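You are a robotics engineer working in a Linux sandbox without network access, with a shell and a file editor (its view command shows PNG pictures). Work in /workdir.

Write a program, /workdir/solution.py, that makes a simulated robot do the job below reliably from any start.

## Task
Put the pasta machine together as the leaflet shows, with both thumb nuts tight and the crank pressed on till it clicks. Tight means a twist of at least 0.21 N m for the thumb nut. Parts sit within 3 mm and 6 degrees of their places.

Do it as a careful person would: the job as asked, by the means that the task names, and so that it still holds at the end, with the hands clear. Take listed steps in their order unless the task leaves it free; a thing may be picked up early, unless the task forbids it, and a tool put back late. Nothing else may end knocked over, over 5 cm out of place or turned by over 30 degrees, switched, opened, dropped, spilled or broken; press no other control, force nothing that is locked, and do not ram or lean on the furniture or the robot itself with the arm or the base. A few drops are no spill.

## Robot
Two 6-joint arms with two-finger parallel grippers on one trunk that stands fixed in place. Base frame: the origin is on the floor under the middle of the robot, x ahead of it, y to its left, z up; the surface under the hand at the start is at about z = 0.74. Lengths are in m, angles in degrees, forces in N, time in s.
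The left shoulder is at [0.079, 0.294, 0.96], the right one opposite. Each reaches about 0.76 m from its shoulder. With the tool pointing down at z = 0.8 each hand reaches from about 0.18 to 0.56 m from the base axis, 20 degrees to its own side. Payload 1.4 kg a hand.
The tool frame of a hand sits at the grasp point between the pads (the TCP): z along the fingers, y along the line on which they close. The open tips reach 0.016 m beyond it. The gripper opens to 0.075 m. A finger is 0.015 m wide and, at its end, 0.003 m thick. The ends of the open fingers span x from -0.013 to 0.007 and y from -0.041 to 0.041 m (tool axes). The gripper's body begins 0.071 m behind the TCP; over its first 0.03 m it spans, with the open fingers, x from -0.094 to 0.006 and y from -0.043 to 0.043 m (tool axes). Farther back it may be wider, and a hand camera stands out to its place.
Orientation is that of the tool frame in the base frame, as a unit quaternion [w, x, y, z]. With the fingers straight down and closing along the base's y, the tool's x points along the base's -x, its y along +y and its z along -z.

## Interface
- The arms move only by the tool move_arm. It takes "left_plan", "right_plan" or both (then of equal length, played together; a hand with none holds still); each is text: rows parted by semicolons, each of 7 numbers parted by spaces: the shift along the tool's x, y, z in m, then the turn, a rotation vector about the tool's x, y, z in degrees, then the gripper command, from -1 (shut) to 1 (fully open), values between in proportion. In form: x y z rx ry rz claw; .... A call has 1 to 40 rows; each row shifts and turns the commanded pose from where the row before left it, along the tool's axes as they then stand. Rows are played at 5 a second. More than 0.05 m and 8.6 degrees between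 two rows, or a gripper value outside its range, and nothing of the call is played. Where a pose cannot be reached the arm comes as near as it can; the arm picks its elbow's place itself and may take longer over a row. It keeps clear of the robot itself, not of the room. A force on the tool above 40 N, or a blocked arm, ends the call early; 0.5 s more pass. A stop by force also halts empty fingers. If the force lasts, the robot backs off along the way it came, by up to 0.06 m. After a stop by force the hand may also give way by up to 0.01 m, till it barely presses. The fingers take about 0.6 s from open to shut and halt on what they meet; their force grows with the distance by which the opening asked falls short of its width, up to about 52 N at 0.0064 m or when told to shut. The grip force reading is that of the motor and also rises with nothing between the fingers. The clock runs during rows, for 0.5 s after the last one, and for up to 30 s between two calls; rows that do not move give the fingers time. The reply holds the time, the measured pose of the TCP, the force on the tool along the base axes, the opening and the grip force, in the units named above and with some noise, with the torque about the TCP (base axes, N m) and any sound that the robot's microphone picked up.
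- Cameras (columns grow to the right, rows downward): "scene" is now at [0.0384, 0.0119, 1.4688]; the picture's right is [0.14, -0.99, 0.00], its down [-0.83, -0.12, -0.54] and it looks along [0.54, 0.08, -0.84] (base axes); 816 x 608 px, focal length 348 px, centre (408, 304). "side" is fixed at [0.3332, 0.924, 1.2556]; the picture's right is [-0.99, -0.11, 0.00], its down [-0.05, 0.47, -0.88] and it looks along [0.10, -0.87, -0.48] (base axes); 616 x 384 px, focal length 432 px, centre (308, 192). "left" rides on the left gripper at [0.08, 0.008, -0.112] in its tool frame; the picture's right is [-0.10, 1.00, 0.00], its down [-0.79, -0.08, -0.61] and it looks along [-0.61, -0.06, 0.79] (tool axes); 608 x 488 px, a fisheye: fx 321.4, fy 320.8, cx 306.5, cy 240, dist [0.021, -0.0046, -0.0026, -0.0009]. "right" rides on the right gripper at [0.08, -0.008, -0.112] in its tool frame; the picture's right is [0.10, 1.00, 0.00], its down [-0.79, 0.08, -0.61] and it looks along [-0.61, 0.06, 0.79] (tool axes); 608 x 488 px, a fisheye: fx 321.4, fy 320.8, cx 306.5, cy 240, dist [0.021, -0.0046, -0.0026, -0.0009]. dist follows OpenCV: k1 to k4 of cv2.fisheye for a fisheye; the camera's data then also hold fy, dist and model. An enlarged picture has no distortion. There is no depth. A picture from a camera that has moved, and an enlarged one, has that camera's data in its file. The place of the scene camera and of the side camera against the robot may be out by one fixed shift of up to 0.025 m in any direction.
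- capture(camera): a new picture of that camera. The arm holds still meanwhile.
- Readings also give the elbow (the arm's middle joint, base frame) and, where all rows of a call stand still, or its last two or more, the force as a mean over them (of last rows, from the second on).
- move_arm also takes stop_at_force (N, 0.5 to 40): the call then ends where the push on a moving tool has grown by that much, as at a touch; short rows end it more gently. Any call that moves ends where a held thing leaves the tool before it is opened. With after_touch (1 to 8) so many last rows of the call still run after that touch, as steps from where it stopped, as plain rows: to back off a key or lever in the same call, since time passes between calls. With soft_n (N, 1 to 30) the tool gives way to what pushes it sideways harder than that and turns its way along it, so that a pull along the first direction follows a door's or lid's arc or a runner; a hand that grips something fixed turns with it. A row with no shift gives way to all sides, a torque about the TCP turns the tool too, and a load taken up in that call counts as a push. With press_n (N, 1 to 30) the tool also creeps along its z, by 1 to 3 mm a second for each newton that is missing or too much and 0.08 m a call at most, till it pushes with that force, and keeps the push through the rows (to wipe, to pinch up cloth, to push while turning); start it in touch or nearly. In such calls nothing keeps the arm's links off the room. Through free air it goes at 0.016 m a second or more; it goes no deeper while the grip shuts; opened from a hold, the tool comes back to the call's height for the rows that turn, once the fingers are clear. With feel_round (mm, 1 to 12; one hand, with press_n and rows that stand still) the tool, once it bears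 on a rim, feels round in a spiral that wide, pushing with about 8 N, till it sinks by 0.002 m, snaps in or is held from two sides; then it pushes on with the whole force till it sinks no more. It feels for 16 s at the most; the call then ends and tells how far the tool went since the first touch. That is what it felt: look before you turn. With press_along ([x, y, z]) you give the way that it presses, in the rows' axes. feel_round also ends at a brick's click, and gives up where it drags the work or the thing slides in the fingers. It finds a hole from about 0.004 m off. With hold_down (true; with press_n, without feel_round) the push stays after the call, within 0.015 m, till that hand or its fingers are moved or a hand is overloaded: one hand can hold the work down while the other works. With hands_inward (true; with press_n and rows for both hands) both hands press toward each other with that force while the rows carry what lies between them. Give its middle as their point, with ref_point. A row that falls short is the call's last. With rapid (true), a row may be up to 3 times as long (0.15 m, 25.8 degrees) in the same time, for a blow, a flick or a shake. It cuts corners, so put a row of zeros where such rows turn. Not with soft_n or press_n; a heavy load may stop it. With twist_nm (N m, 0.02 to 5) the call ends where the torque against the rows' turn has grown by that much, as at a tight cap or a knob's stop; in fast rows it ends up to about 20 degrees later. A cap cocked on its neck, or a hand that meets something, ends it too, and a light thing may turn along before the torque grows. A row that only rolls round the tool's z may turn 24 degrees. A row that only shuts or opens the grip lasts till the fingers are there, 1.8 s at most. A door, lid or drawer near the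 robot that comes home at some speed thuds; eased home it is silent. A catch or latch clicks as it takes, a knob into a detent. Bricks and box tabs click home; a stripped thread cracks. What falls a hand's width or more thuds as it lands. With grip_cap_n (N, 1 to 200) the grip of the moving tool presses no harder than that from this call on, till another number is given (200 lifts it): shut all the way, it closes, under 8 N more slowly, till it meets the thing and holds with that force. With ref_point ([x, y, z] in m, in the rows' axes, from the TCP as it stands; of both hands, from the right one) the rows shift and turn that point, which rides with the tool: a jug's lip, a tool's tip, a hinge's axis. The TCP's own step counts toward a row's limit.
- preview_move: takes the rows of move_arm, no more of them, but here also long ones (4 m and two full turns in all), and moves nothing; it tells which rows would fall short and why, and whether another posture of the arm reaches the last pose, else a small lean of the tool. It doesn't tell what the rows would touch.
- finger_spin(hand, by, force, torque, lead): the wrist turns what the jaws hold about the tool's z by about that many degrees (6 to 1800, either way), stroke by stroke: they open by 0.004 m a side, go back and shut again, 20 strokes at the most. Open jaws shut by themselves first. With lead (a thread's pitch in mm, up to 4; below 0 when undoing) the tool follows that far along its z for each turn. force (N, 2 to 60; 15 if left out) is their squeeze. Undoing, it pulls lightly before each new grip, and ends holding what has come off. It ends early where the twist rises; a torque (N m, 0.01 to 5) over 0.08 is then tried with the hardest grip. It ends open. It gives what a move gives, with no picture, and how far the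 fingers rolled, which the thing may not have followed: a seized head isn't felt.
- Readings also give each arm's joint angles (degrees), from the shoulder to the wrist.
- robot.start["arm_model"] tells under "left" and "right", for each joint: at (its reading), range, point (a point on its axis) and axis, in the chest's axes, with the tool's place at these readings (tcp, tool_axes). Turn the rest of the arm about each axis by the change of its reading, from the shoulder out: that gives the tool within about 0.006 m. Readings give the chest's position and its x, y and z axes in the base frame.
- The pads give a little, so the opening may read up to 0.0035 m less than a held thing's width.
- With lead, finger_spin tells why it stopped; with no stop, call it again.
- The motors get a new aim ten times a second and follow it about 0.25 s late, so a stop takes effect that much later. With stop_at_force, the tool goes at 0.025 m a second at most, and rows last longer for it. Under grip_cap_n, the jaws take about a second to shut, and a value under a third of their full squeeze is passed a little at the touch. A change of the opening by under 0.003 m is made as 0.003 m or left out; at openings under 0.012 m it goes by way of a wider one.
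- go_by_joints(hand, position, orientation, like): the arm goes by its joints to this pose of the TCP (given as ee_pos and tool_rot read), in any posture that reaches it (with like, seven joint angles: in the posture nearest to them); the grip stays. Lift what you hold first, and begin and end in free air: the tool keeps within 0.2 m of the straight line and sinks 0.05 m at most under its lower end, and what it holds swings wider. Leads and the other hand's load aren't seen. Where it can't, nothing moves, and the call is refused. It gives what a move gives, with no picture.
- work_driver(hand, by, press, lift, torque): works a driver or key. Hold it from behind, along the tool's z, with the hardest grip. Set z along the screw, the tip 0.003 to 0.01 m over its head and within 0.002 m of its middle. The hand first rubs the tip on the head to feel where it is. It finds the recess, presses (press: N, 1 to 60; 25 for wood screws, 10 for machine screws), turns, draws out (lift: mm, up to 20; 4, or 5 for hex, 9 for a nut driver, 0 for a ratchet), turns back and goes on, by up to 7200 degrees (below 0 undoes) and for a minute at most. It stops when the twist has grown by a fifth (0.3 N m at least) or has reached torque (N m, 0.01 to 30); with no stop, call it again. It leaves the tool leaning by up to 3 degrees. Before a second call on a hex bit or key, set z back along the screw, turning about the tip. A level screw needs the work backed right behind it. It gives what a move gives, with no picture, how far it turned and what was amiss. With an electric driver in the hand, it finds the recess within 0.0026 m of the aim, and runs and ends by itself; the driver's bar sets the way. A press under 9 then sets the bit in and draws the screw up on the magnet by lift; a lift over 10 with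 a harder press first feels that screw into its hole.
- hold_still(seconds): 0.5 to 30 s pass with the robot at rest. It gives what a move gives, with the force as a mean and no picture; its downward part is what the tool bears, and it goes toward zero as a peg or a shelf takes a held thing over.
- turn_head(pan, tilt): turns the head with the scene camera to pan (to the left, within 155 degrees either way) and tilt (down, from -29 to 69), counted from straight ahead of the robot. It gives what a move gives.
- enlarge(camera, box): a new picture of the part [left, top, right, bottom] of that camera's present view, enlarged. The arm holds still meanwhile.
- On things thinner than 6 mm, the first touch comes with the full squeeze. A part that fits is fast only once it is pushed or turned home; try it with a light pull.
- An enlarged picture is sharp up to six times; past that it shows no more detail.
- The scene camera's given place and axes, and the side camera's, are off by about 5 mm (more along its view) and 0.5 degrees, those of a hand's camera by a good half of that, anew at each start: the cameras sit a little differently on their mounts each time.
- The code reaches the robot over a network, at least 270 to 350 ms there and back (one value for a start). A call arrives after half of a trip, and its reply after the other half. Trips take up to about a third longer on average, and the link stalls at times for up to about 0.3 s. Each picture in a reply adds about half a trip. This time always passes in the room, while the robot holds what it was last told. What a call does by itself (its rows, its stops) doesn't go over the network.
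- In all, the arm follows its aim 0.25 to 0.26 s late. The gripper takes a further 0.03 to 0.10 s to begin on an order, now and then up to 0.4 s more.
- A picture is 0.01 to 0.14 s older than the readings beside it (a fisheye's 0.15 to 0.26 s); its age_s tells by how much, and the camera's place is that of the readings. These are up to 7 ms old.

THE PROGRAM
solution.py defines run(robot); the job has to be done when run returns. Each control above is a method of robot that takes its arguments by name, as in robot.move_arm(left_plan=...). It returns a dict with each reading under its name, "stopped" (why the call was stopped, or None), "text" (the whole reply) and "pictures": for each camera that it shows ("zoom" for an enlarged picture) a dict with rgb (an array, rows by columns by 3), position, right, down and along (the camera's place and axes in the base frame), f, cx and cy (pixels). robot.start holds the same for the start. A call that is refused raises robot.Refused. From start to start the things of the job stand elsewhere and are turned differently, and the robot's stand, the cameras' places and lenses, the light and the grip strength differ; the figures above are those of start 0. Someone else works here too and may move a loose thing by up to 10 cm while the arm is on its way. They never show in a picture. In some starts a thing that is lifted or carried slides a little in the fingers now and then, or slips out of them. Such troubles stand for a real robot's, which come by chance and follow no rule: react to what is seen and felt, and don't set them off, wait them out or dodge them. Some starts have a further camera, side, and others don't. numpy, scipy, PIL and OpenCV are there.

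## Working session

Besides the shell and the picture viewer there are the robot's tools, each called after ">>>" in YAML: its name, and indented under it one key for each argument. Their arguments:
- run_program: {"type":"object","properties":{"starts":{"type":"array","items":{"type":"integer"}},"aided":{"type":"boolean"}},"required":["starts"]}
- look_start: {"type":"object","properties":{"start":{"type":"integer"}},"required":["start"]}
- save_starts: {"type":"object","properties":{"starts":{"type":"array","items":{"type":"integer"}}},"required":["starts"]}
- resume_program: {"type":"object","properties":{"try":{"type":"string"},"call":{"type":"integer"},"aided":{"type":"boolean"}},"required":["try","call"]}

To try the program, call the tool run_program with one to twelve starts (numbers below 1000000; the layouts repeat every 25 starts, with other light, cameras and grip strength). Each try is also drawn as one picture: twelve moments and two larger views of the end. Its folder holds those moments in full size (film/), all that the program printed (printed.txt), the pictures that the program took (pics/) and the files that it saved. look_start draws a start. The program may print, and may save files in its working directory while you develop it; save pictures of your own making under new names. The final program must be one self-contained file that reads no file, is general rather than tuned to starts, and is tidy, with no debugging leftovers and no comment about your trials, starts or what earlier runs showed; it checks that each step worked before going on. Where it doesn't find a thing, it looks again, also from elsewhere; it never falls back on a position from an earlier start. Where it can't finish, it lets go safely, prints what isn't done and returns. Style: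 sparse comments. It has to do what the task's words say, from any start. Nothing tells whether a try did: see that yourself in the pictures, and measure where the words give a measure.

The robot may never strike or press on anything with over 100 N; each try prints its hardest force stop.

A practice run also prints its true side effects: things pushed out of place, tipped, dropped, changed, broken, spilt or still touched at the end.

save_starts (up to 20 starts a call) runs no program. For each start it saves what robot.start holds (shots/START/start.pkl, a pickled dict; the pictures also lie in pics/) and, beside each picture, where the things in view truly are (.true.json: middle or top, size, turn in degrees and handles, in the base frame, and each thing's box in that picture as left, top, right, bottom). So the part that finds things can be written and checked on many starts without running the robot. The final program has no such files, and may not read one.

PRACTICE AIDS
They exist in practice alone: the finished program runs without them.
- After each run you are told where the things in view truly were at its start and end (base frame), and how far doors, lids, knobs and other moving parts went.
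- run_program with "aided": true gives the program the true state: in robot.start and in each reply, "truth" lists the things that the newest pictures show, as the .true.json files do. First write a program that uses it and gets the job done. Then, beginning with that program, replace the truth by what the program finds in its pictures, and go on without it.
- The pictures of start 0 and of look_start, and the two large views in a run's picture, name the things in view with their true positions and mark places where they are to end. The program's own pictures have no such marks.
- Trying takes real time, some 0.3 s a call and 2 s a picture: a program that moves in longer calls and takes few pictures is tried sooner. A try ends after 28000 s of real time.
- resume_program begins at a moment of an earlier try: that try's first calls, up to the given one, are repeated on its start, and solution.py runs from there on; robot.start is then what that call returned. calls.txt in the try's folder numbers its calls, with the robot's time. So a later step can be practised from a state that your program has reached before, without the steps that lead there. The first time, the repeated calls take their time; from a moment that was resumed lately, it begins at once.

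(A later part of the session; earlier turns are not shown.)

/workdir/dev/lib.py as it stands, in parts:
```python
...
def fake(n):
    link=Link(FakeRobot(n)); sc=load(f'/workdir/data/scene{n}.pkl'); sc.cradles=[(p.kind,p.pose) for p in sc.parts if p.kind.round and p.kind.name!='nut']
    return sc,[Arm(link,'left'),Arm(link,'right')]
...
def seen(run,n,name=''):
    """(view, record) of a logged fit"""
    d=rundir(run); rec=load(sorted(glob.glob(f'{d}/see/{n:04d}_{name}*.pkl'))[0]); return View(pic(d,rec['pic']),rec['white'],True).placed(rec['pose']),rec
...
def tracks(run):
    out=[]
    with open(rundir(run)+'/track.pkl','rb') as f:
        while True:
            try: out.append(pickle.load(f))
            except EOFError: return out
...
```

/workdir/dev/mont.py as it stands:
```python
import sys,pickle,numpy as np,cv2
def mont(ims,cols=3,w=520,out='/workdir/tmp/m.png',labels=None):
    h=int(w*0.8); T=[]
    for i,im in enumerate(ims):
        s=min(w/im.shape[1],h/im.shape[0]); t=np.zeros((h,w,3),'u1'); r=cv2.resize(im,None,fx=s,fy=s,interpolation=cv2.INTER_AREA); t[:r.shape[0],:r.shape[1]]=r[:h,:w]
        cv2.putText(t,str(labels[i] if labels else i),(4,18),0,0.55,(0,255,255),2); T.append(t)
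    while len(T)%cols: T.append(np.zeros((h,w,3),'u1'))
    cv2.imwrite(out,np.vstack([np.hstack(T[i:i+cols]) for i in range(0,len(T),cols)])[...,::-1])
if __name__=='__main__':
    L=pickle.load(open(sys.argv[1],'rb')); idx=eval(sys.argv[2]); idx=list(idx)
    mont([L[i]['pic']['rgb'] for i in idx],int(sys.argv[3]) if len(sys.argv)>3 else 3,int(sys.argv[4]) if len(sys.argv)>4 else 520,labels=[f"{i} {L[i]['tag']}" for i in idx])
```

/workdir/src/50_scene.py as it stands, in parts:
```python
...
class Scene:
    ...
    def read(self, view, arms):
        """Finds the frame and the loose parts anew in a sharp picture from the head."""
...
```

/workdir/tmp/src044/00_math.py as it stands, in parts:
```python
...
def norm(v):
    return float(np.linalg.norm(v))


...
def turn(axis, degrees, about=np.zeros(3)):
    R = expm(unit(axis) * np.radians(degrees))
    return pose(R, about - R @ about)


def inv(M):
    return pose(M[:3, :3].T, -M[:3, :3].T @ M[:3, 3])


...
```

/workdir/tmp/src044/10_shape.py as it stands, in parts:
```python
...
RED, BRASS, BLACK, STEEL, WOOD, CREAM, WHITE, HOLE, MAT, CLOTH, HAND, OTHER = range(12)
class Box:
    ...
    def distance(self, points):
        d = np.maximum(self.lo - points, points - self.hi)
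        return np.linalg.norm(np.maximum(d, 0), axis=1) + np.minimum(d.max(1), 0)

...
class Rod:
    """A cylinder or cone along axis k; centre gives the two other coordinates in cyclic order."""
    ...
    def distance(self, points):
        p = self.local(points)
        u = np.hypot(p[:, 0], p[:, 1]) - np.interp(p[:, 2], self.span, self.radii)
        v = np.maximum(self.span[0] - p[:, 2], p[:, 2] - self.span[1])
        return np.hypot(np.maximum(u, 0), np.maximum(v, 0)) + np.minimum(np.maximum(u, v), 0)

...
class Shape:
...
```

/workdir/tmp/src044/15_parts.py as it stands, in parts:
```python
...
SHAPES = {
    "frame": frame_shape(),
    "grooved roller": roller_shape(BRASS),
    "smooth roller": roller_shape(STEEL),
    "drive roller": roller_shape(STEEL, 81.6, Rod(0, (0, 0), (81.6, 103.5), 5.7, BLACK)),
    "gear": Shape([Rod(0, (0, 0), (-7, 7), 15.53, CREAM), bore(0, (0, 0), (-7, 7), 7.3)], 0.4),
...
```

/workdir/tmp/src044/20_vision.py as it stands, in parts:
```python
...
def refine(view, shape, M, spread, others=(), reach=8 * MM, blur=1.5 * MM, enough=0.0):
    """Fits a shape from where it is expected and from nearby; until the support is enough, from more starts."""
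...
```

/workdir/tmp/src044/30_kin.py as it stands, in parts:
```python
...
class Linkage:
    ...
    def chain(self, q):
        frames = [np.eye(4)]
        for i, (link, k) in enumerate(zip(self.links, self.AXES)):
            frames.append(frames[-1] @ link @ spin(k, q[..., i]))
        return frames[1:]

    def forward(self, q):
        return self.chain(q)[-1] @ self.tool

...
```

View /workdir/start0/pics/000_side.png

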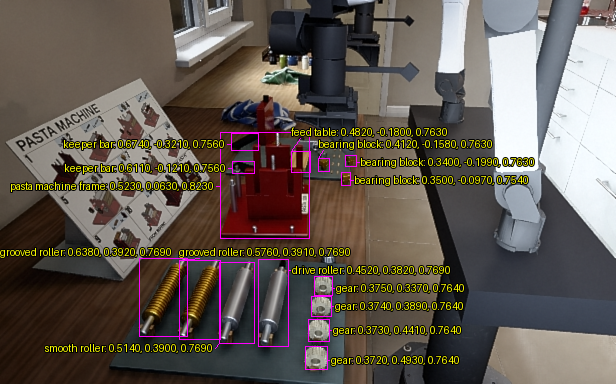

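```bash
cd /workdir; cat > /tmp/a.py <<'E'
from lib import *
sc,arms=fake(0)
MAST=Shape([Rod(2,(-30,0),(859,1400),45,OTHER)])
def selfroom(arm,q):
    fr=arm.chain(q); T=arm.forward(q); out=[]
    for sh,M in ((LINKS[0],fr[0]),(LINKS[1],fr[1])):
        out.append(min(sh.distance((inv(M)@T@np.r_[c,1])[None,:3])[0]-r for c,r in (*BALLS,((-0.01,0,-0.02),0.03))))
    fr=[*fr,T]
    out.append(min(MAST.distance((fr[i]@np.r_[c,1])[None,:3])[0]-r for i,c,r in (*BULGES,*((-1,*b) for b in BALLS))))
    return np.array(out)*1000
for run,n in (('041_start88',492),('044_start112',228),('044_start120',798),('045_start122',37),('045_start122',108),('045_start138',443)):
    t=[t for t in tracks(run) if t['n']==n][0]; arm=arms[t['name']=='right']
    print(run,n,t['name'],selfroom(arm,t['read']).round(),selfroom(arm,t['cmd']).round())
res=[]
for d in sorted(glob.glob('/workdir/runs/04[0-5]*')):
    if '122' in d: continue
    try: T=tracks(d)
    except Exception as e: continue
    for t in T:
        if t['read'][2]>25 or abs(t['read'][0])>60: res.append((selfroom(arms[t['name']=='right'],t['read']),t['read'],d[-12:],t['n']))
print(len(res))
for k in range(3):
    res.sort(key=lambda r:r[0][k])
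    for r in res[:9]: print(k,r[0].round(),r[1].round(),*r[2:])
E
./py /tmp/a.py; sed -n 1,60p src/10_shape.py | grep -n "def \|class "; grep -n "def inv" -A6 src/00_math.py
```

```text
041_start88 492 left [160. 152. -40.] [160. 152. -48.]
044_start112 228 left [ 17. -10. 189.] [  8. -17. 188.]
044_start120 798 right [ -0.  -4. 249.] [  5. -16. 248.]
045_start122 37 left [ 35.  33. 101.] [35. 31. 86.]
045_start122 108 left [31. 27. 95.] [ 72.  72. 210.]
045_start138 443 right [ 98.  79. 315.] [ 73.  33. 222.]
6752
0 [ -0.  -4. 249.] [ -5. -23.  42.  73.  53. -37.] 044_start120 798
0 [  0.  -5. 248.] [ -5. -24.  42.  73.  53. -36.] 044_start120 799
0 [ 13.  14. 300.] [-9. 26. 49. 41. -6. -9.] /041_start88 512
0 [ 13.  19. 300.] [ -8.  28.  49.  39.  -6. -10.] /041_start88 515
0 [ 13.  18. 300.] [-8. 28. 49. 39. -6. -9.] /041_start88 514
0 [ 13.  14. 300.] [-8. 26. 49. 42. -6. -9.] /041_start88 513
0 [ 16.  29. 264.] [ 2. 21. 50. 32.  0.  2.] 043_start113 360
0 [ 16.  29. 264.] [ 2. 21. 50. 32.  0.  2.] 043_start113 359
0 [ 16.  17. 264.] [ 2. 14. 48. 41.  0.  2.] 043_start113 361
1 [ 16. -10. 190.] [ 16. -55.  44.  66. -19.   7.] 044_start112 229
1 [ 17. -10. 189.] [ 17. -55.  44.  66. -19.   8.] 044_start112 228
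1 [  0.  -5. 248.] [ -5. -24.  42.  73.  53. -36.] 044_start120 799
1 [ -0.  -4. 249.] [ -5. -23.  42.  73.  53. -37.] 044_start120 798
1 [ 17.   5. 201.] [-16.   4.  50.  46.  -2. -19.] /040_start73 528
1 [ 57.   6. 245.] [-42. -29.  37.  74.  -2. -15.] /041_start88 539
1 [ 39.  12. 198.] [-17.  -6.  40.  67.  -2. -19.] /040_start73 527
1 [ 13.  14. 300.] [-9. 26. 49. 41. -6. -9.] /041_start88 512
1 [ 13.  14. 300.] [-8. 26. 49. 42. -6. -9.] /041_start88 513
2 [161. 152. -40.] [-99.  -2.  28.  66.  32.  90.] /041_start88 493
2 [160. 152. -40.] [-99.  -2.  27.  66.  32.  90.] /041_start88 492
2 [213. 157. -20.] [-74.   6.   8.  74.   5. -62.] 044_start114 173
2 [222. 173.  -3.] [68.  4.  8. 71. -5. 71.] 044_start114 192
2 [247. 172.  12.] [-79.  18.  -3.  75.  41. -73.] 045_start138 19
2 [227. 176.  24.] [ 83.  11.  14.  63. -32. -82.] 045_start138 44
2 [255. 190.  26.] [ 76.   5.  13.  51. -35.  81.] 045_start138 59
2 [166. 154.  26.] [-82.  -2.  35.  52.  45. 101.] /041_start88 34
2 [205. 172.  26.] [-82.   3.  23.  56.  30. 105.] 045_start138 31
6:class Box:
7:    def __init__(self, xs, ys, zs, material, fillet=0.8):
11:    def cast(self, eye, rays):
17:    def distance(self, points):
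21:    def edges(self, eye, spacing):
39:    def skin(self, spacing):
45:class Rod:
48:    def __init__(self, k, centre, span, radius, material, rims=(True, True)):
60:    def local(self, points):
56:def inv(M):
57-    return pose(M[:3, :3].T, -M[:3, :3].T @ M[:3, 3])
58-
59-
60-def apply(M, points):
61-    return np.asarray(points) @ M[:3, :3].T + M[:3, 3]
62-
```

```bash
cd /workdir; cat > /tmp/a.py <<'E'
from lib import *
import re
G=GRIPS['keeper']
for d in sorted(glob.glob('/workdir/runs/04[0-5]*')):
    try: L=open(d+'/log.txt').read().splitlines()
    except: continue
    cur=None
    for l in L:
        m=re.match(r'(\d+) plan (.*keeper) \[.*\] ([\d.]+) \((\d) (\d+)\) (\w+)',l)
        if m: cur=dict(n=m[1],lab=m[2],cost=m[3],arm=m[4],g=int(m[5]),relay=m[6],pecks=0,held=[],home=[],seated=[]); continue
        if cur is None: continue
        if ' peck ' in l: cur['pecks']+=1
        m=re.match(r'\d+ SEE held keeper ([\d.]+)',l)
        if m: cur['held'].append(float(m[1]))
        m=re.match(r'\d+ home\? (\S+) (\[.*\])',l)
        if m: cur['home'].append(m[1]+m[2])
        m=re.match(r'\d+ SEE seated .*keeper (\S+) (\[.*?\])',l)
        if m: cur['seated'].append(m[1]+m[2])
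        if ' MARK ' in l and 'taken' not in l and 'hover' not in l or 'SETBACK' in l:
            if cur['relay']=='False' and d[-16:-13]>'' :
                g=G.tools[cur['g']] if cur['g']<len(G.tools) else np.eye(4)
                s=(g[:3,3]+g[:3,2]*0.011)[1]*1000; lean=np.degrees(np.arctan2(g[1,2],-g[2,2]))
                print(d[14:17],d.split('start')[1],cur['n'],cur['cost'],'s%.0f'%s,'l%.0f'%lean,'p%d'%cur['pecks'],cur['held'][:3],cur['home'][-1:],cur['seated'][-1:],'SETBACK'*('SETBACK' in l))
            cur=None
E
./py /tmp/a.py | grep -v "^04[01]" | cut -c1-170
```

```text
042 94 623 0.45 s0 l-15 p3 [0.76, 0.65, 0.71] ['-0.27[0.81 0.67 0.00]'] ['0.76[0.61 0.39 -0.38]'] 
043 100 475 4.46 s0 l-30 p2 [0.71, 0.68, 0.63] ['0.42[0.48 0.15 0.00]'] ['0.74[0.40 0.52 0.02]'] 
043 100 542 9.89 s-25 l30 p0 [0.59] [] [] SETBACK
043 100 570 10.31 s13 l-45 p3 [0.61, 0.65, 0.63] ['0.60[-0.41 0.08 0.00]'] ['0.68[-0.34 -0.94 0.67]'] 
043 101 421 1.58 s0 l-30 p2 [0.76, 0.73, 0.71] ['0.37[0.49 -0.97 0.00]'] ['0.73[0.45 -0.71 0.28]'] 
043 101 449 4.83 s12 l-30 p2 [0.7, 0.66, 0.64] ['-0.004257[-0.48 0.95 0.00]'] ['0.78[-0.63 1.07 -0.43]'] 
043 106 466 1.13 s-12 l-15 p3 [0.7, 0.65, 0.66] ['0.51[-0.03 -0.49 0.00]'] ['0.74[-0.33 -1.02 0.36]'] 
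043 106 493 1.78 s-12 l-30 p2 [0.72, 0.66, 0.66] ['0.24[-0.65 -0.69 0.00]'] ['0.74[-0.86 -0.69 0.61]'] 
043 108 425 0.22 s0 l-15 p3 [0.61, 0.57, 0.59] ['-0.94[0.11 1.11 0.00]'] ['0.66[-0.60 0.91 -0.27]'] 
043 108 453 1.14 s0 l-15 p4 [0.75, 0.56, 0.63] ['-0.70[-0.82 0.95 0.00]'] ['0.67[-0.76 0.88 -0.14]'] 
043 119 420 4.64 s36 l-30 p11 [0.79, 0.71, 0.68] ['0.03659[-0.26 -0.42 0.00]'] ['0.82[-0.55 -0.14 -0.68]'] 
043 119 496 5.37 s1 l-45 p2 [0.55, 0.61, 0.6] ['0.34[0.45 -0.10 0.00]'] ['0.75[0.43 0.32 0.00]'] 
044 105 616 1.57 s0 l-30 p0 [0.74, 0.56] [] [] SETBACK
044 105 648 0.32 s-0 l15 p3 [0.83, 0.58, 0.6] ['0.71[1.06 -0.45 0.00]'] ['0.69[0.69 -0.03 0.53]'] 
044 105 674 1.65 s0 l-30 p2 [0.8, 0.65, 0.69] ['-0.42[-0.96 1.38 0.00]'] ['0.68[-0.84 0.92 -0.85]'] 
044 110 585 0.36 s0 l-15 p2 [0.82, 0.65, 0.66] ['0.56[0.23 0.37 0.00]'] ['0.68[0.17 0.63 -0.01]'] 
044 110 612 0.39 s0 l-15 p2 [0.8, 0.6, 0.59] ['0.16[-0.32 0.09 0.00]'] ['0.67[-0.48 -0.53 0.28]'] 
044 111 685 1.58 s0 l-30 p2 [0.67, 0.64, 0.61] ['-0.06401[-0.71 0.22 0.00]'] ['0.71[-0.80 0.17 -0.38]'] 
044 111 714 5.03 s24 l-30 p4 [0.67, 0.63, 0.62] ['0.56[-0.48 -1.92 0.00]'] ['0.77[-0.48 -2.23 0.95]'] 
044 112 893 5.65 s36 l15 p2 [0.67, 0.55, 0.61] ['-0.56[-0.78 -0.16 0.00]'] ['0.76[-0.92 -0.25 -0.30]'] 
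044 112 922 2.15 s0 l-30 p2 [0.6, 0.61, 0.64] ['0.50[0.28 -1.03 0.00]'] ['0.75[-0.12 -0.97 0.28]'] 
044 115 935 0.37 s0 l-15 p4 [0.77, 0.55, 0.55] ['0.08909[-0.60 -0.22 0.00]'] ['0.63[-0.84 -0.43 -0.10]'] 
044 115 969 0.78 s0 l-15 p2 [0.7, 0.58, 0.57] ['-0.009884[0.30 1.09 0.00]'] ['0.64[0.36 1.17 -0.15]'] 
044 117 817 0.42 s0 l-15 p3 [0.73, 0.65, 0.66] ['0.21[0.34 0.97 0.00]'] ['0.72[0.50 0.93 0.37]'] 
044 117 847 4.64 s-24 l-30 p2 [0.76, 0.69, 0.7] ['-0.20[-0.88 -0.75 0.00]'] ['0.75[-0.78 -1.07 0.63]'] 
044 120 642 0.13 s0 l0 p0 [0.72] [] [] SETBACK
044 120 660 1.20 s0 l-30 p0 [0.73, 0.63] [] [] SETBACK
044 120 685 3.38 s0 l0 p3 [0.51, 0.51, 0.57] ['0.54[-0.07 -0.84 0.00]'] ['0.52[-0.01 -0.02 -0.29]'] 
044 120 722 2.47 s12 l-30 p2 [0.69, 0.63, 0.62] ['-0.16[-0.33 0.48 0.00]'] ['0.73[-0.39 0.37 -0.43]'] 
045 121 437 0.15 s0 l0 p4 [0.81, 0.7, 0.71] ['0.44[0.14 -0.19 0.00]'] ['0.76[0.21 -0.46 -0.19]'] 
045 121 467 0.31 s0 l-15 p3 [0.82, 0.62, 0.61] ['0.33[0.07 1.11 0.00]'] ['0.72[-0.47 0.67 0.41]'] 
045 124 451 5.53 s1 l-30 p2 [0.71, 0.66, 0.7] ['0.34[-0.53 0.02 0.00]'] ['0.70[-0.59 -0.57 0.72]'] 
045 124 479 5.92 s1 l-45 p4 [0.64, 0.63, 0.54] ['1.09[-0.48 -1.49 0.00]'] ['0.70[-0.84 -0.98 0.64]'] 
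045 127 420 2.16 s0 l-30 p2 [0.64, 0.61, 0.58] ['-0.06991[-0.29 -0.18 0.00]'] ['0.66[-0.08 0.67 -0.27]'] 
045 127 450 1.92 s0 l-30 p6 [0.66, 0.66, 0.64] ['0.65[-0.07 -0.04 0.00]'] ['0.78[-0.26 0.18 0.41]'] 
045 130 463 1.61 s0 l-30 p2 [0.71, 0.64, 0.63] ['0.61[-0.65 0.06 0.00]'] ['0.74[-0.82 -0.16 0.71]'] 
045 130 492 5.81 s13 l-45 p3 [0.67, 0.72, 0.6] ['1.62[-0.18 -0.06 0.00]'] ['0.75[-0.75 -2.84 0.96]'] 
045 134 445 6.30 s1 l-45 p4 [0.6, 0.59, 0.6] ['1.73[0.50 -0.34 0.00]'] ['0.68[-0.44 -0.33 0.03]'] 
045 134 476 3.01 s12 l-30 p4 [0.71, 0.67, 0.68] ['1.70[0.49 -0.50 0.00]'] ['0.82[0.40 0.12 0.14]'] 
045 138 562 0.36 s0 l-15 p6 [0.77, 0.64, 0.68] ['-0.30[-0.54 -0.17 0.00]'] ['0.72[-0.71 0.45 -0.77]'] 
045 138 594 1.21 s12 l-15 p2 [0.77, 0.65, 0.62] ['0.67[0.18 -0.43 0.00]'] ['0.72[0.15 -0.23 0.29]'] 
045 144 554 8.96 s37 l-45 p5 [0.48, 0.47, 0.37] ['1.78[2.91 8.01 0.00]'] ['0.31[0.86 2.09 2.18]'] SETBACK
045 144 603 1.00 s0 l-30 p0 [] [] [] SETBACK
045 144 646 4.11 s0 l-45 p0 [0.68, 0.54] [] [] SETBACK
045 144 674 6.68 s24 l-15 p0 [] [] [] SETBACK
045 144 685 2.82 s0 l-45 p0 [] [] [] SETBACK
045 144 696 9.69 s-24 l-45 p2 [0.64, 0.57, 0.61] ['0.89[0.60 -0.19 0.00]'] ['0.68[-0.03 0.30 -0.02]'] 
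045 144 909 7.44 s24 l-15 p0 [] [] [] SETBACK
045 144 979 8.34 s36 l-15 p40 [0.45, 0.5, 0.5] ['0.20[0.78 0.84 0.00]'] ['0.53[0.57 3.70 2.80]'] SETBACK
045 144 1112 1.82 s0 l-30 p20 [0.48, 0.44, 0.51] ['2.58[-0.73 3.24 0.00]'] ['0.47[-0.38 3.73 3.43]'] 
```

```bash
cd /workdir; cat > /tmp/a.py <<'E'
import glob,re,numpy as np,collections
R=collections.defaultdict(list); Sd=collections.defaultdict(list)
for d in sorted(glob.glob('/workdir/runs/04[0-5]*')):
    try: L=open(d+'/log.txt').read().splitlines()
    except: continue
    lab=None
    for l in L:
        m=re.match(r'(\d+) plan (.*?) \[',l)
        if m: lab=m[2].split()[-1]
        m=re.match(r'(\d+) home\? (\S+) \[(.*)\]',l)
        if m: R[lab].append((np.linalg.norm([float(x) for x in m[3].split()]),d[14:],m[1],m[2]))
        m=re.match(r'(\d+) SEE seated (.*?) ([\d.na]+) \[(.*?)\] \[(.*?)\]',l)
        if m: Sd[m[2].split()[-1]].append((float(m[3]),m[4],m[5],d[14:],m[1]))
for k,v in R.items():
    v.sort(reverse=True); print(k,len(v),np.percentile([x[0] for x in v],[50,90]).round(1),[(round(float(x[0]),1),*x[1:]) for x in v[:4]])
for k,v in Sd.items():
    v.sort(); print(k,len(v),np.percentile([x[0] for x in v],[5,20,50]).round(2))
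for x in Sd['keeper'][:10]: print(x)
E
./py /tmp/a.py | cut -c1-260; cat src/20_vision.py | sed -n '/^def fit/,$p'
```

```text
roller 150 [0.7 1.3] [(2.5, '040_start50', '304', '-0.83'), (1.8, '041_start98', '106', '-3.01'), (1.7, '045_start134', '141', '0.17'), (1.7, '043_start100', '149', '0.40')]
gear 141 [0.8 1.6] [(2.6, '045_start121', '319', '-3.19'), (2.5, '040_start54', '171', '-0.82'), (2.2, '044_start105', '318', '0.24'), (2.1, '045_start121', '294', '-1.64')]
block 143 [0.7 1.5] [(4.0, '044_start117', '754', '2.95'), (4.0, '044_start117', '757', '0.91'), (3.9, '044_start115', '929', '0.24'), (3.4, '045_start130', '428', '1.83')]
keeper 71 [0.8 1.4] [(8.5, '045_start144', '587', '1.78'), (3.5, '045_start144', '1147', '2.80'), (3.3, '045_start144', '1180', '2.58'), (2.0, '044_start111', '742', '0.56')]
table 26 [1.  1.5] [(2.1, '045_start138', '962', '0.14'), (1.7, '043_start108', '914', '0.86'), (1.5, '044_start115', '1499', '0.98'), (1.5, '045_start127', '908', '0.27')]
guard 26 [1.1 3. ] [(5.3, '045_start144', '1674', '-2.61'), (3.8, '043_start101', '929', '1.05'), (3.3, '041_start78', '898', '-0.82'), (2.8, '043_start119', '1025', '1.92')]
crank 27 [1.2 2.8] [(3.8, '040_start50', '1221', '0.06664'), (3.4, '043_start100', '1034', '7.60'), (3.2, '040_start51', '894', '4.98'), (2.5, '045_start127', '934', '7.55')]
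roller 151 [0.37 0.41 0.47]
gear 291 [0.   0.41 0.51]
block 147 [0.46 0.59 0.66]
keeper 72 [0.53 0.67 0.72]
nut 145 [0.59 0.63 0.67]
table 26 [0.68 0.75 0.78]
guard 30 [0.5  0.58 0.66]
crank 84 [0.39 0.42 0.45]
(0.31, '0.86 2.09 2.18', '0.08 3.00 -1.54', '045_start144', '593')
(0.33, '0.33 1.86 4.22', '-2.71 2.74 -1.79', '045_start144', '591')
(0.47, '-0.38 3.73 3.43', '1.00 0.46 0.25', '045_start144', '1184')
(0.52, '-0.01 -0.02 -0.29', '-4.97 0.10 0.16', '044_start120', '722')
(0.53, '0.57 3.70 2.80', '1.17 0.29 -0.30', '045_start144', '1005')
(0.54, '-1.18 3.18 2.92', '1.09 0.85 -0.26', '045_start144', '1151')
(0.57, '0.16 -0.77 -1.49', '-7.30 -0.46 0.26', '044_start120', '711')
(0.63, '-0.84 -0.43 -0.10', '0.11 0.03 -0.03', '044_start115', '969')
(0.64, '0.36 1.17 -0.15', '0.01 -0.37 -0.02', '044_start115', '994')
(0.64, '0.71 0.55 -0.21', '-0.04 0.01 -0.15', '041_start91', '529')
def fit(view, shape, M, spread, others=(), blur=2 * MM, finest=0.2 * MM, anchor=None):
    """Draws a shape onto the picture's edges; spread (3 x mm, 3 x degrees) says how far it may lie from anchor."""
    anchor = M if anchor is None else anchor
    prior = np.diag((np.array(spread) * ([MM] * 3 + [np.pi / 180] * 3)) ** -2.0)
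    scale = view.scale(apply(M, shape.middle))
    finest = max(finest, shape.roughness, 0.9 / scale)
    stages = np.geomspace(max(blur, finest), finest, 2 + int(1.5 * np.log2(max(blur / finest, 1))))
    for width in stages:
        level = max(0, int(np.log2(width * scale / 1.2)))
        small, sigma = view.halved(level), width * scale / 2 ** level
        line = outline(small, shape, M, others)
        if len(line.points) < 8:
            return Fit(M, 0.0, 0.0, 0.0)
        offsets, suits = edge_candidates(small, line, int(3 * sigma) + 2)
        J = np.stack([((small.pixels(apply(nudged(M, shape.middle, 1e-5 * e), line.points)) - line.pixels)
                       * line.normals).sum(1) / 1e-5 for e in np.eye(6)], 1)
        away = np.r_[apply(M, shape.middle) - apply(anchor, shape.middle), logm(M @ inv(anchor))]
        step = np.zeros(6)
        for _ in range(6):
            shares = suits * np.exp(-0.5 * ((offsets - (J @ step)[:, None]) / sigma) ** 2)
            total = shares.sum(1)
            weights = 0.3 * line.weights * total / (total + 0.15) / sigma ** 2
            information = J.T @ (J * weights[:, None])
            aims = (shares * offsets).sum(1) / (total + 1e-9)
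            step = np.linalg.solve(information + prior, J.T @ (weights * aims) - prior @ away)
        M = nudged(M, shape.middle, step)
    evened = line.weights / ((line.normals @ line.normals.T) ** 8 @ line.weights)
    support, all_round = (float(np.average(shares.max(1), weights=weights)) for weights in (line.weights, evened))
    return Fit(M, support, line.weights.sum(), all_round)


def slide(view, shape, M, reach, others=(), grain=None):
    """The best place for a shape within reach of M, by shifts in the picture alone, and its score."""
    centre = apply(M, shape.middle)
    small = view.halved(int(round(np.log2((grain or min(shape.size / 45, shape.girth / 12)) * view.scale(centre)))))
    line = outline(small, shape, M, others, step=2.5)
    if len(line.points) < 8:
        return M, 0.0
    n = int(reach * small.scale(centre)) + 1
    moves = np.mgrid[-n:n + 1, -n:n + 1].reshape(2, -1).T
    moves = moves[np.hypot(*moves.T) <= n]
    height, width = small.image.shape[:2]

    def under(layer, pixels, first=0):
        x, y = np.round(pixels).astype(np.int32).T
        index = (first * height + y) * width + x
        return layer.take(index[None] + (moves[:, 1] * width + moves[:, 0])[:, None], mode="clip")

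    bins = np.round(np.arctan2(line.normals[:, 1], line.normals[:, 0]) * 8 / np.pi).astype(np.int32) % 8
    suits = under(small.ridges(), line.pixels, bins)
    for material, rows, sign in sides(line):
        inward = 1.4 * sign[:, None] * line.normals[rows]
        rise = np.subtract(*(under(small.like(material), line.pixels[rows] + k * inward) for k in (1, -1)))
        suits[:, rows] = np.maximum(suits[:, rows] * np.clip(0.35 + 0.9 * rise, 0.1, 1), 0.8 * rise)
    scores = suits @ line.weights / line.weights.sum()
    ray = small.rays(small.pixels(centre) + moves[scores.argmax()])[0]
    eye = view.pose[:3, 3]
    return shift(eye + ray * norm(centre - eye) - centre) @ M, float(scores.max())


def refine(view, shape, M, spread, others=(), reach=8 * MM, blur=1.5 * MM, enough=0.0):
    """Fits a shape from where it is expected and from nearby; until the support is enough, from more starts."""
    random, scale = np.random.default_rng(1), np.array(spread) * ([MM] * 3 + [np.pi / 180] * 3)

    def worth(found):
        away = np.r_[apply(found.pose, shape.middle) - apply(M, shape.middle), logm(found.pose @ inv(M))]
        return (found.support - 0.2) * found.length / np.sqrt(usual) - 0.03 * min(norm(away / scale), 7) ** 2

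    fits = [fit(view, shape, start, spread, others, blur, anchor=M) for start in (M, slide(view, shape, M, reach, others)[0])]
    usual = max(8, *(found.length for found in fits))
    best = max(fits, key=worth)
    for i in range(36):
        if best.support >= enough:
            break
        start = nudged((M, best.pose)[i % 2], shape.middle, scale * random.normal(size=6))
        start = slide(view, shape, start, reach, others)[0]
        best = max(best, fit(view, shape, start, spread, others, 2 * blur, anchor=M), key=worth)
    return best
```

```bash
cd /workdir; grep -n '"keeper"' -B1 -A4 src/15_parts.py | head -40; sed -n '/^class Kind/,/^KINDS/p' src/15_parts.py; cat > /tmp/a.py <<'E'
from lib import *
import re
sh=SHAPES['keeper']; flip=turn(Y,180,sh.middle)
for d in sorted(glob.glob('/workdir/runs/04[345]*')):
    L=open(d+'/log.txt').read().splitlines(); prev=''
    for l in L:
        m=re.match(r'(\d+) SEE held keeper ([\d.]+)',l)
        if m and ' lifted ' in prev:
            v,rec=seen(d,int(m[1]),'held'); M=rec['items'][0][1]; o=rec['others']
            a=refine(v,sh,M,(3,1,3,2,6,2),o,6*MM,MM,enough=0.55); b=refine(v,sh,M@flip,(3,1,3,2,6,2),o,6*MM,MM,enough=0.55)
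            print(d[14:],m[1],m[2],'%.2f %.2f | %.2f %.2f'%(a.support,b.support,a.all_round,b.all_round),'<<<'*(b.support>a.support),flush=True)
        prev=l
E
./py /tmp/a.py
```

```text
39-                    *(Box((6.6 * s, 9.6 * s), (-11, 11), (-4.8, 0), BRASS, 0.5) for s in SIDES)]),
40:    "keeper": Shape([Box((-13.5, 13.5), (-52.8, 52.8), (0, 10), BLACK), bore(2, (0, 0), (0, 10), 3.66),
41-                     *(Box((10.3 * s, 13.5 * s), (-52.8, 52.8), (-4, 0), BLACK, 0.5) for s in SIDES)]),
42-    "nut": Shape([Rod(2, (0, 0), (4.8, 16.8), 13.6, STEEL), Rod(2, (0, 0), (0, 4.8), 7.7, STEEL, (True, False)),
43-                  bore(2, (0, 0), (0, 16.8), 3.1)], 0.25),
44-    "feed table": Shape([Box((-56.1, 56.1), (-24.1, 24.1), (0, 12), WOOD),
--
109-    Kind("smooth roller", STEEL, [UPRIGHT], X, 24, Z),
110:    Kind("keeper", BLACK, [UPRIGHT, turn(Y, 90), turn(X, 180), turn(X, 90)], Z, 2),
111-    Kind("crank", STEEL, [turn(X, 90), turn(X, -90)]),
112-    Kind("block", BRASS, [UPRIGHT, turn(Y, 90), turn(X, 90), turn(X, 180)], Z, 2),
113-    Kind("gear", CREAM, [UPRIGHT, turn(Y, 90)], X, 24, Z),
114-    Kind("nut", STEEL, [UPRIGHT, turn(X, 90), turn(X, 180)], Z, 24),
--
116-WEIGHTS = {"guard": 1.0, "grooved roller": 2.0, "feed table": 0.5, "drive roller": 2.0, "smooth roller": 2.0,
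117:           "keeper": 0.5, "crank": 0.5, "block": 0.3, "gear": 0.1, "nut": 0.2}
class Kind:
    """A sort of part: its colour, the ways it can lie, and the turns that leave it looking the same."""

    def __init__(self, name, colour, rests, axis=Z, order=1, flips=None):
        self.name, self.shape, self.colour, self.rests = name, SHAPES[name], colour, rests
        self.axis, self.round = axis, order > 2
        self.girth = np.sort(self.shape.hi - self.shape.lo)[1 if name != "crank" else 0]
        self.lift = 4.8 * MM * ("roller" in name) + 8 * MM * (name == "feed table")
        self.least = 0.19 if "roller" in name or name == "crank" else 0.27
        self.turns = [turn(axis, 360 * i / order) for i in range(order)]
        if flips is not None:
            self.turns += [turn(flips, 180) @ S for S in self.turns]
        self.turns = np.array(self.turns)

    def attitudes(self, step):
        """The distinct ways to lie on a table, turned about the vertical by steps."""
        for rest in self.rests:
            up = rest[2, :3]
            alike = sum(angle(S[:3, :3] @ up, up) < 1 for S in self.turns)
            for yaw in np.arange(0, 360 / alike, step):
                yield turn(Z, yaw) @ rest

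    def slants(self, count):
        """Ways to lie propped up on an edge or on another thing."""
        random = np.random.default_rng(2)
        for i in range(count):
            yaw, side, tilt = random.uniform((0, 0, 10), (360, 360, 50))
            yield turn(Z, yaw) @ turn(X, tilt) @ turn(Z, side) @ self.rests[i % len(self.rests)]

    def nearest(self, M, like):
        """Of the poses that look the same as M, the one nearest to a given one."""
        options = M @ self.turns
        M = options[np.argmax((options[:, :3, :3] * like[:3, :3]).sum((1, 2)))]
        if self.round:
            M = pose(swing(like[:3, :3] @ self.axis, M[:3, :3] @ self.axis) @ like, M[:3, 3])
        return M


UPRIGHT = np.eye(4)
KINDS = {kind.name: kind for kind in (
043_start100 486 0.71 0.72 0.38 | 0.69 0.33 
043_start100 554 0.59 0.70 0.54 | 0.61 0.51 
043_start100 580 0.61 0.60 0.51 | 0.56 0.45 
043_start101 433 0.76 0.77 0.39 | 0.73 0.33 
043_start101 465 0.70 0.70 0.39 | 0.68 0.43 
043_start106 477 0.70 0.70 0.50 | 0.69 0.54 
043_start106 504 0.72 0.72 0.37 | 0.69 0.37 
043_start108 437 0.61 0.62 0.44 | 0.57 0.39 
043_start108 465 0.75 0.75 0.54 | 0.70 0.47 
043_start119 430 0.79 0.79 0.49 | 0.76 0.48 
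043_start119 488 0.74 0.74 0.38 | 0.72 0.34 
043_start119 511 0.55 0.54 0.37 | 0.53 0.34 
044_start105 630 0.74 0.74 0.39 | 0.73 0.32 
044_start105 659 0.83 0.82 0.50 | 0.80 0.54 
044_start105 687 0.80 0.80 0.41 | 0.78 0.39 
044_start110 597 0.82 0.82 0.56 | 0.76 0.50 
044_start110 622 0.80 0.80 0.56 | 0.75 0.50 
044_start111 699 0.67 0.67 0.36 | 0.64 0.36 
044_start111 726 0.67 0.67 0.40 | 0.65 0.42 
044_start112 906 0.67 0.68 0.44 | 0.60 0.38 
044_start112 933 0.60 0.60 0.36 | 0.59 0.31 
044_start115 949 0.77 0.77 0.55 | 0.70 0.48 
044_start115 980 0.70 0.70 0.53 | 0.65 0.46 
044_start117 830 0.73 0.73 0.52 | 0.67 0.45 
044_start117 858 0.76 0.76 0.43 | 0.73 0.41 
044_start120 650 0.72 0.72 0.54 | 0.64 0.51 
044_start120 670 0.73 0.72 0.37 | 0.71 0.35 
044_start120 696 0.51 0.51 0.49 | 0.45 0.47 
044_start120 733 0.69 0.70 0.40 | 0.67 0.44 
045_start121 450 0.81 0.81 0.60 | 0.72 0.58 
045_start121 476 0.82 0.82 0.58 | 0.77 0.52 
045_start124 464 0.71 0.70 0.42 | 0.68 0.42 
045_start124 490 0.64 0.64 0.44 | 0.62 0.40 
045_start127 432 0.64 0.64 0.34 | 0.62 0.38 
045_start127 463 0.66 0.65 0.36 | 0.65 0.38 
045_start130 475 0.71 0.71 0.35 | 0.68 0.39 
045_start130 503 0.67 0.66 0.51 | 0.63 0.46 
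045_start134 457 0.60 0.60 0.42 | 0.60 0.36 
045_start134 490 0.71 0.72 0.36 | 0.69 0.40 
045_start138 572 0.77 0.77 0.54 | 0.71 0.47 
045_start138 605 0.77 0.77 0.55 | 0.73 0.51 
045_start144 568 0.48 0.63 0.62 | 0.61 0.48 
045_start144 640 0.57 0.58 0.32 | 0.57 0.32 
045_start144 656 0.68 0.69 0.49 | 0.65 0.46 
045_start144 709 0.64 0.64 0.39 | 0.62 0.37 
045_start144 989 0.45 0.45 0.60 | 0.41 0.54 <<<
045_start144 1121 0.48 0.48 0.61 | 0.47 0.60 <<<
```

```bash
cd /workdir; git -C . status 2>/dev/null | head -2; diff -rq src tmp/src044 | head; cat dev/ed.py; grep -n "self_room\|lay_aside\|MAST" src/*.py | head
```

```text
Files src/25_search.py and tmp/src044/25_search.py differ
Files src/40_arm.py and tmp/src044/40_arm.py differ
Files src/50_scene.py and tmp/src044/50_scene.py differ
Files src/67_stand.py and tmp/src044/67_stand.py differ
Files src/75_hands.py and tmp/src044/75_hands.py differ
Files src/80_fit.py and tmp/src044/80_fit.py differ
Files src/90_job.py and tmp/src044/90_job.py differ
def sub(f,a,b,n=1):
    f=f if f.startswith('/') else '/workdir/src/'+f+'.py'*(not f.endswith('.py'))
    s=open(f).read(); assert a in s,(f,a); open(f,'w').write(s.replace(a,b,n))
def between(f,a,b,new):
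    f=f if f.startswith('/') else '/workdir/src/'+f+'.py'*(not f.endswith('.py'))
    s=open(f).read(); i=s.index(a); j=s.index(b,i+1) if b else len(s); open(f,'w').write(s[:i]+new+s[j:])
```

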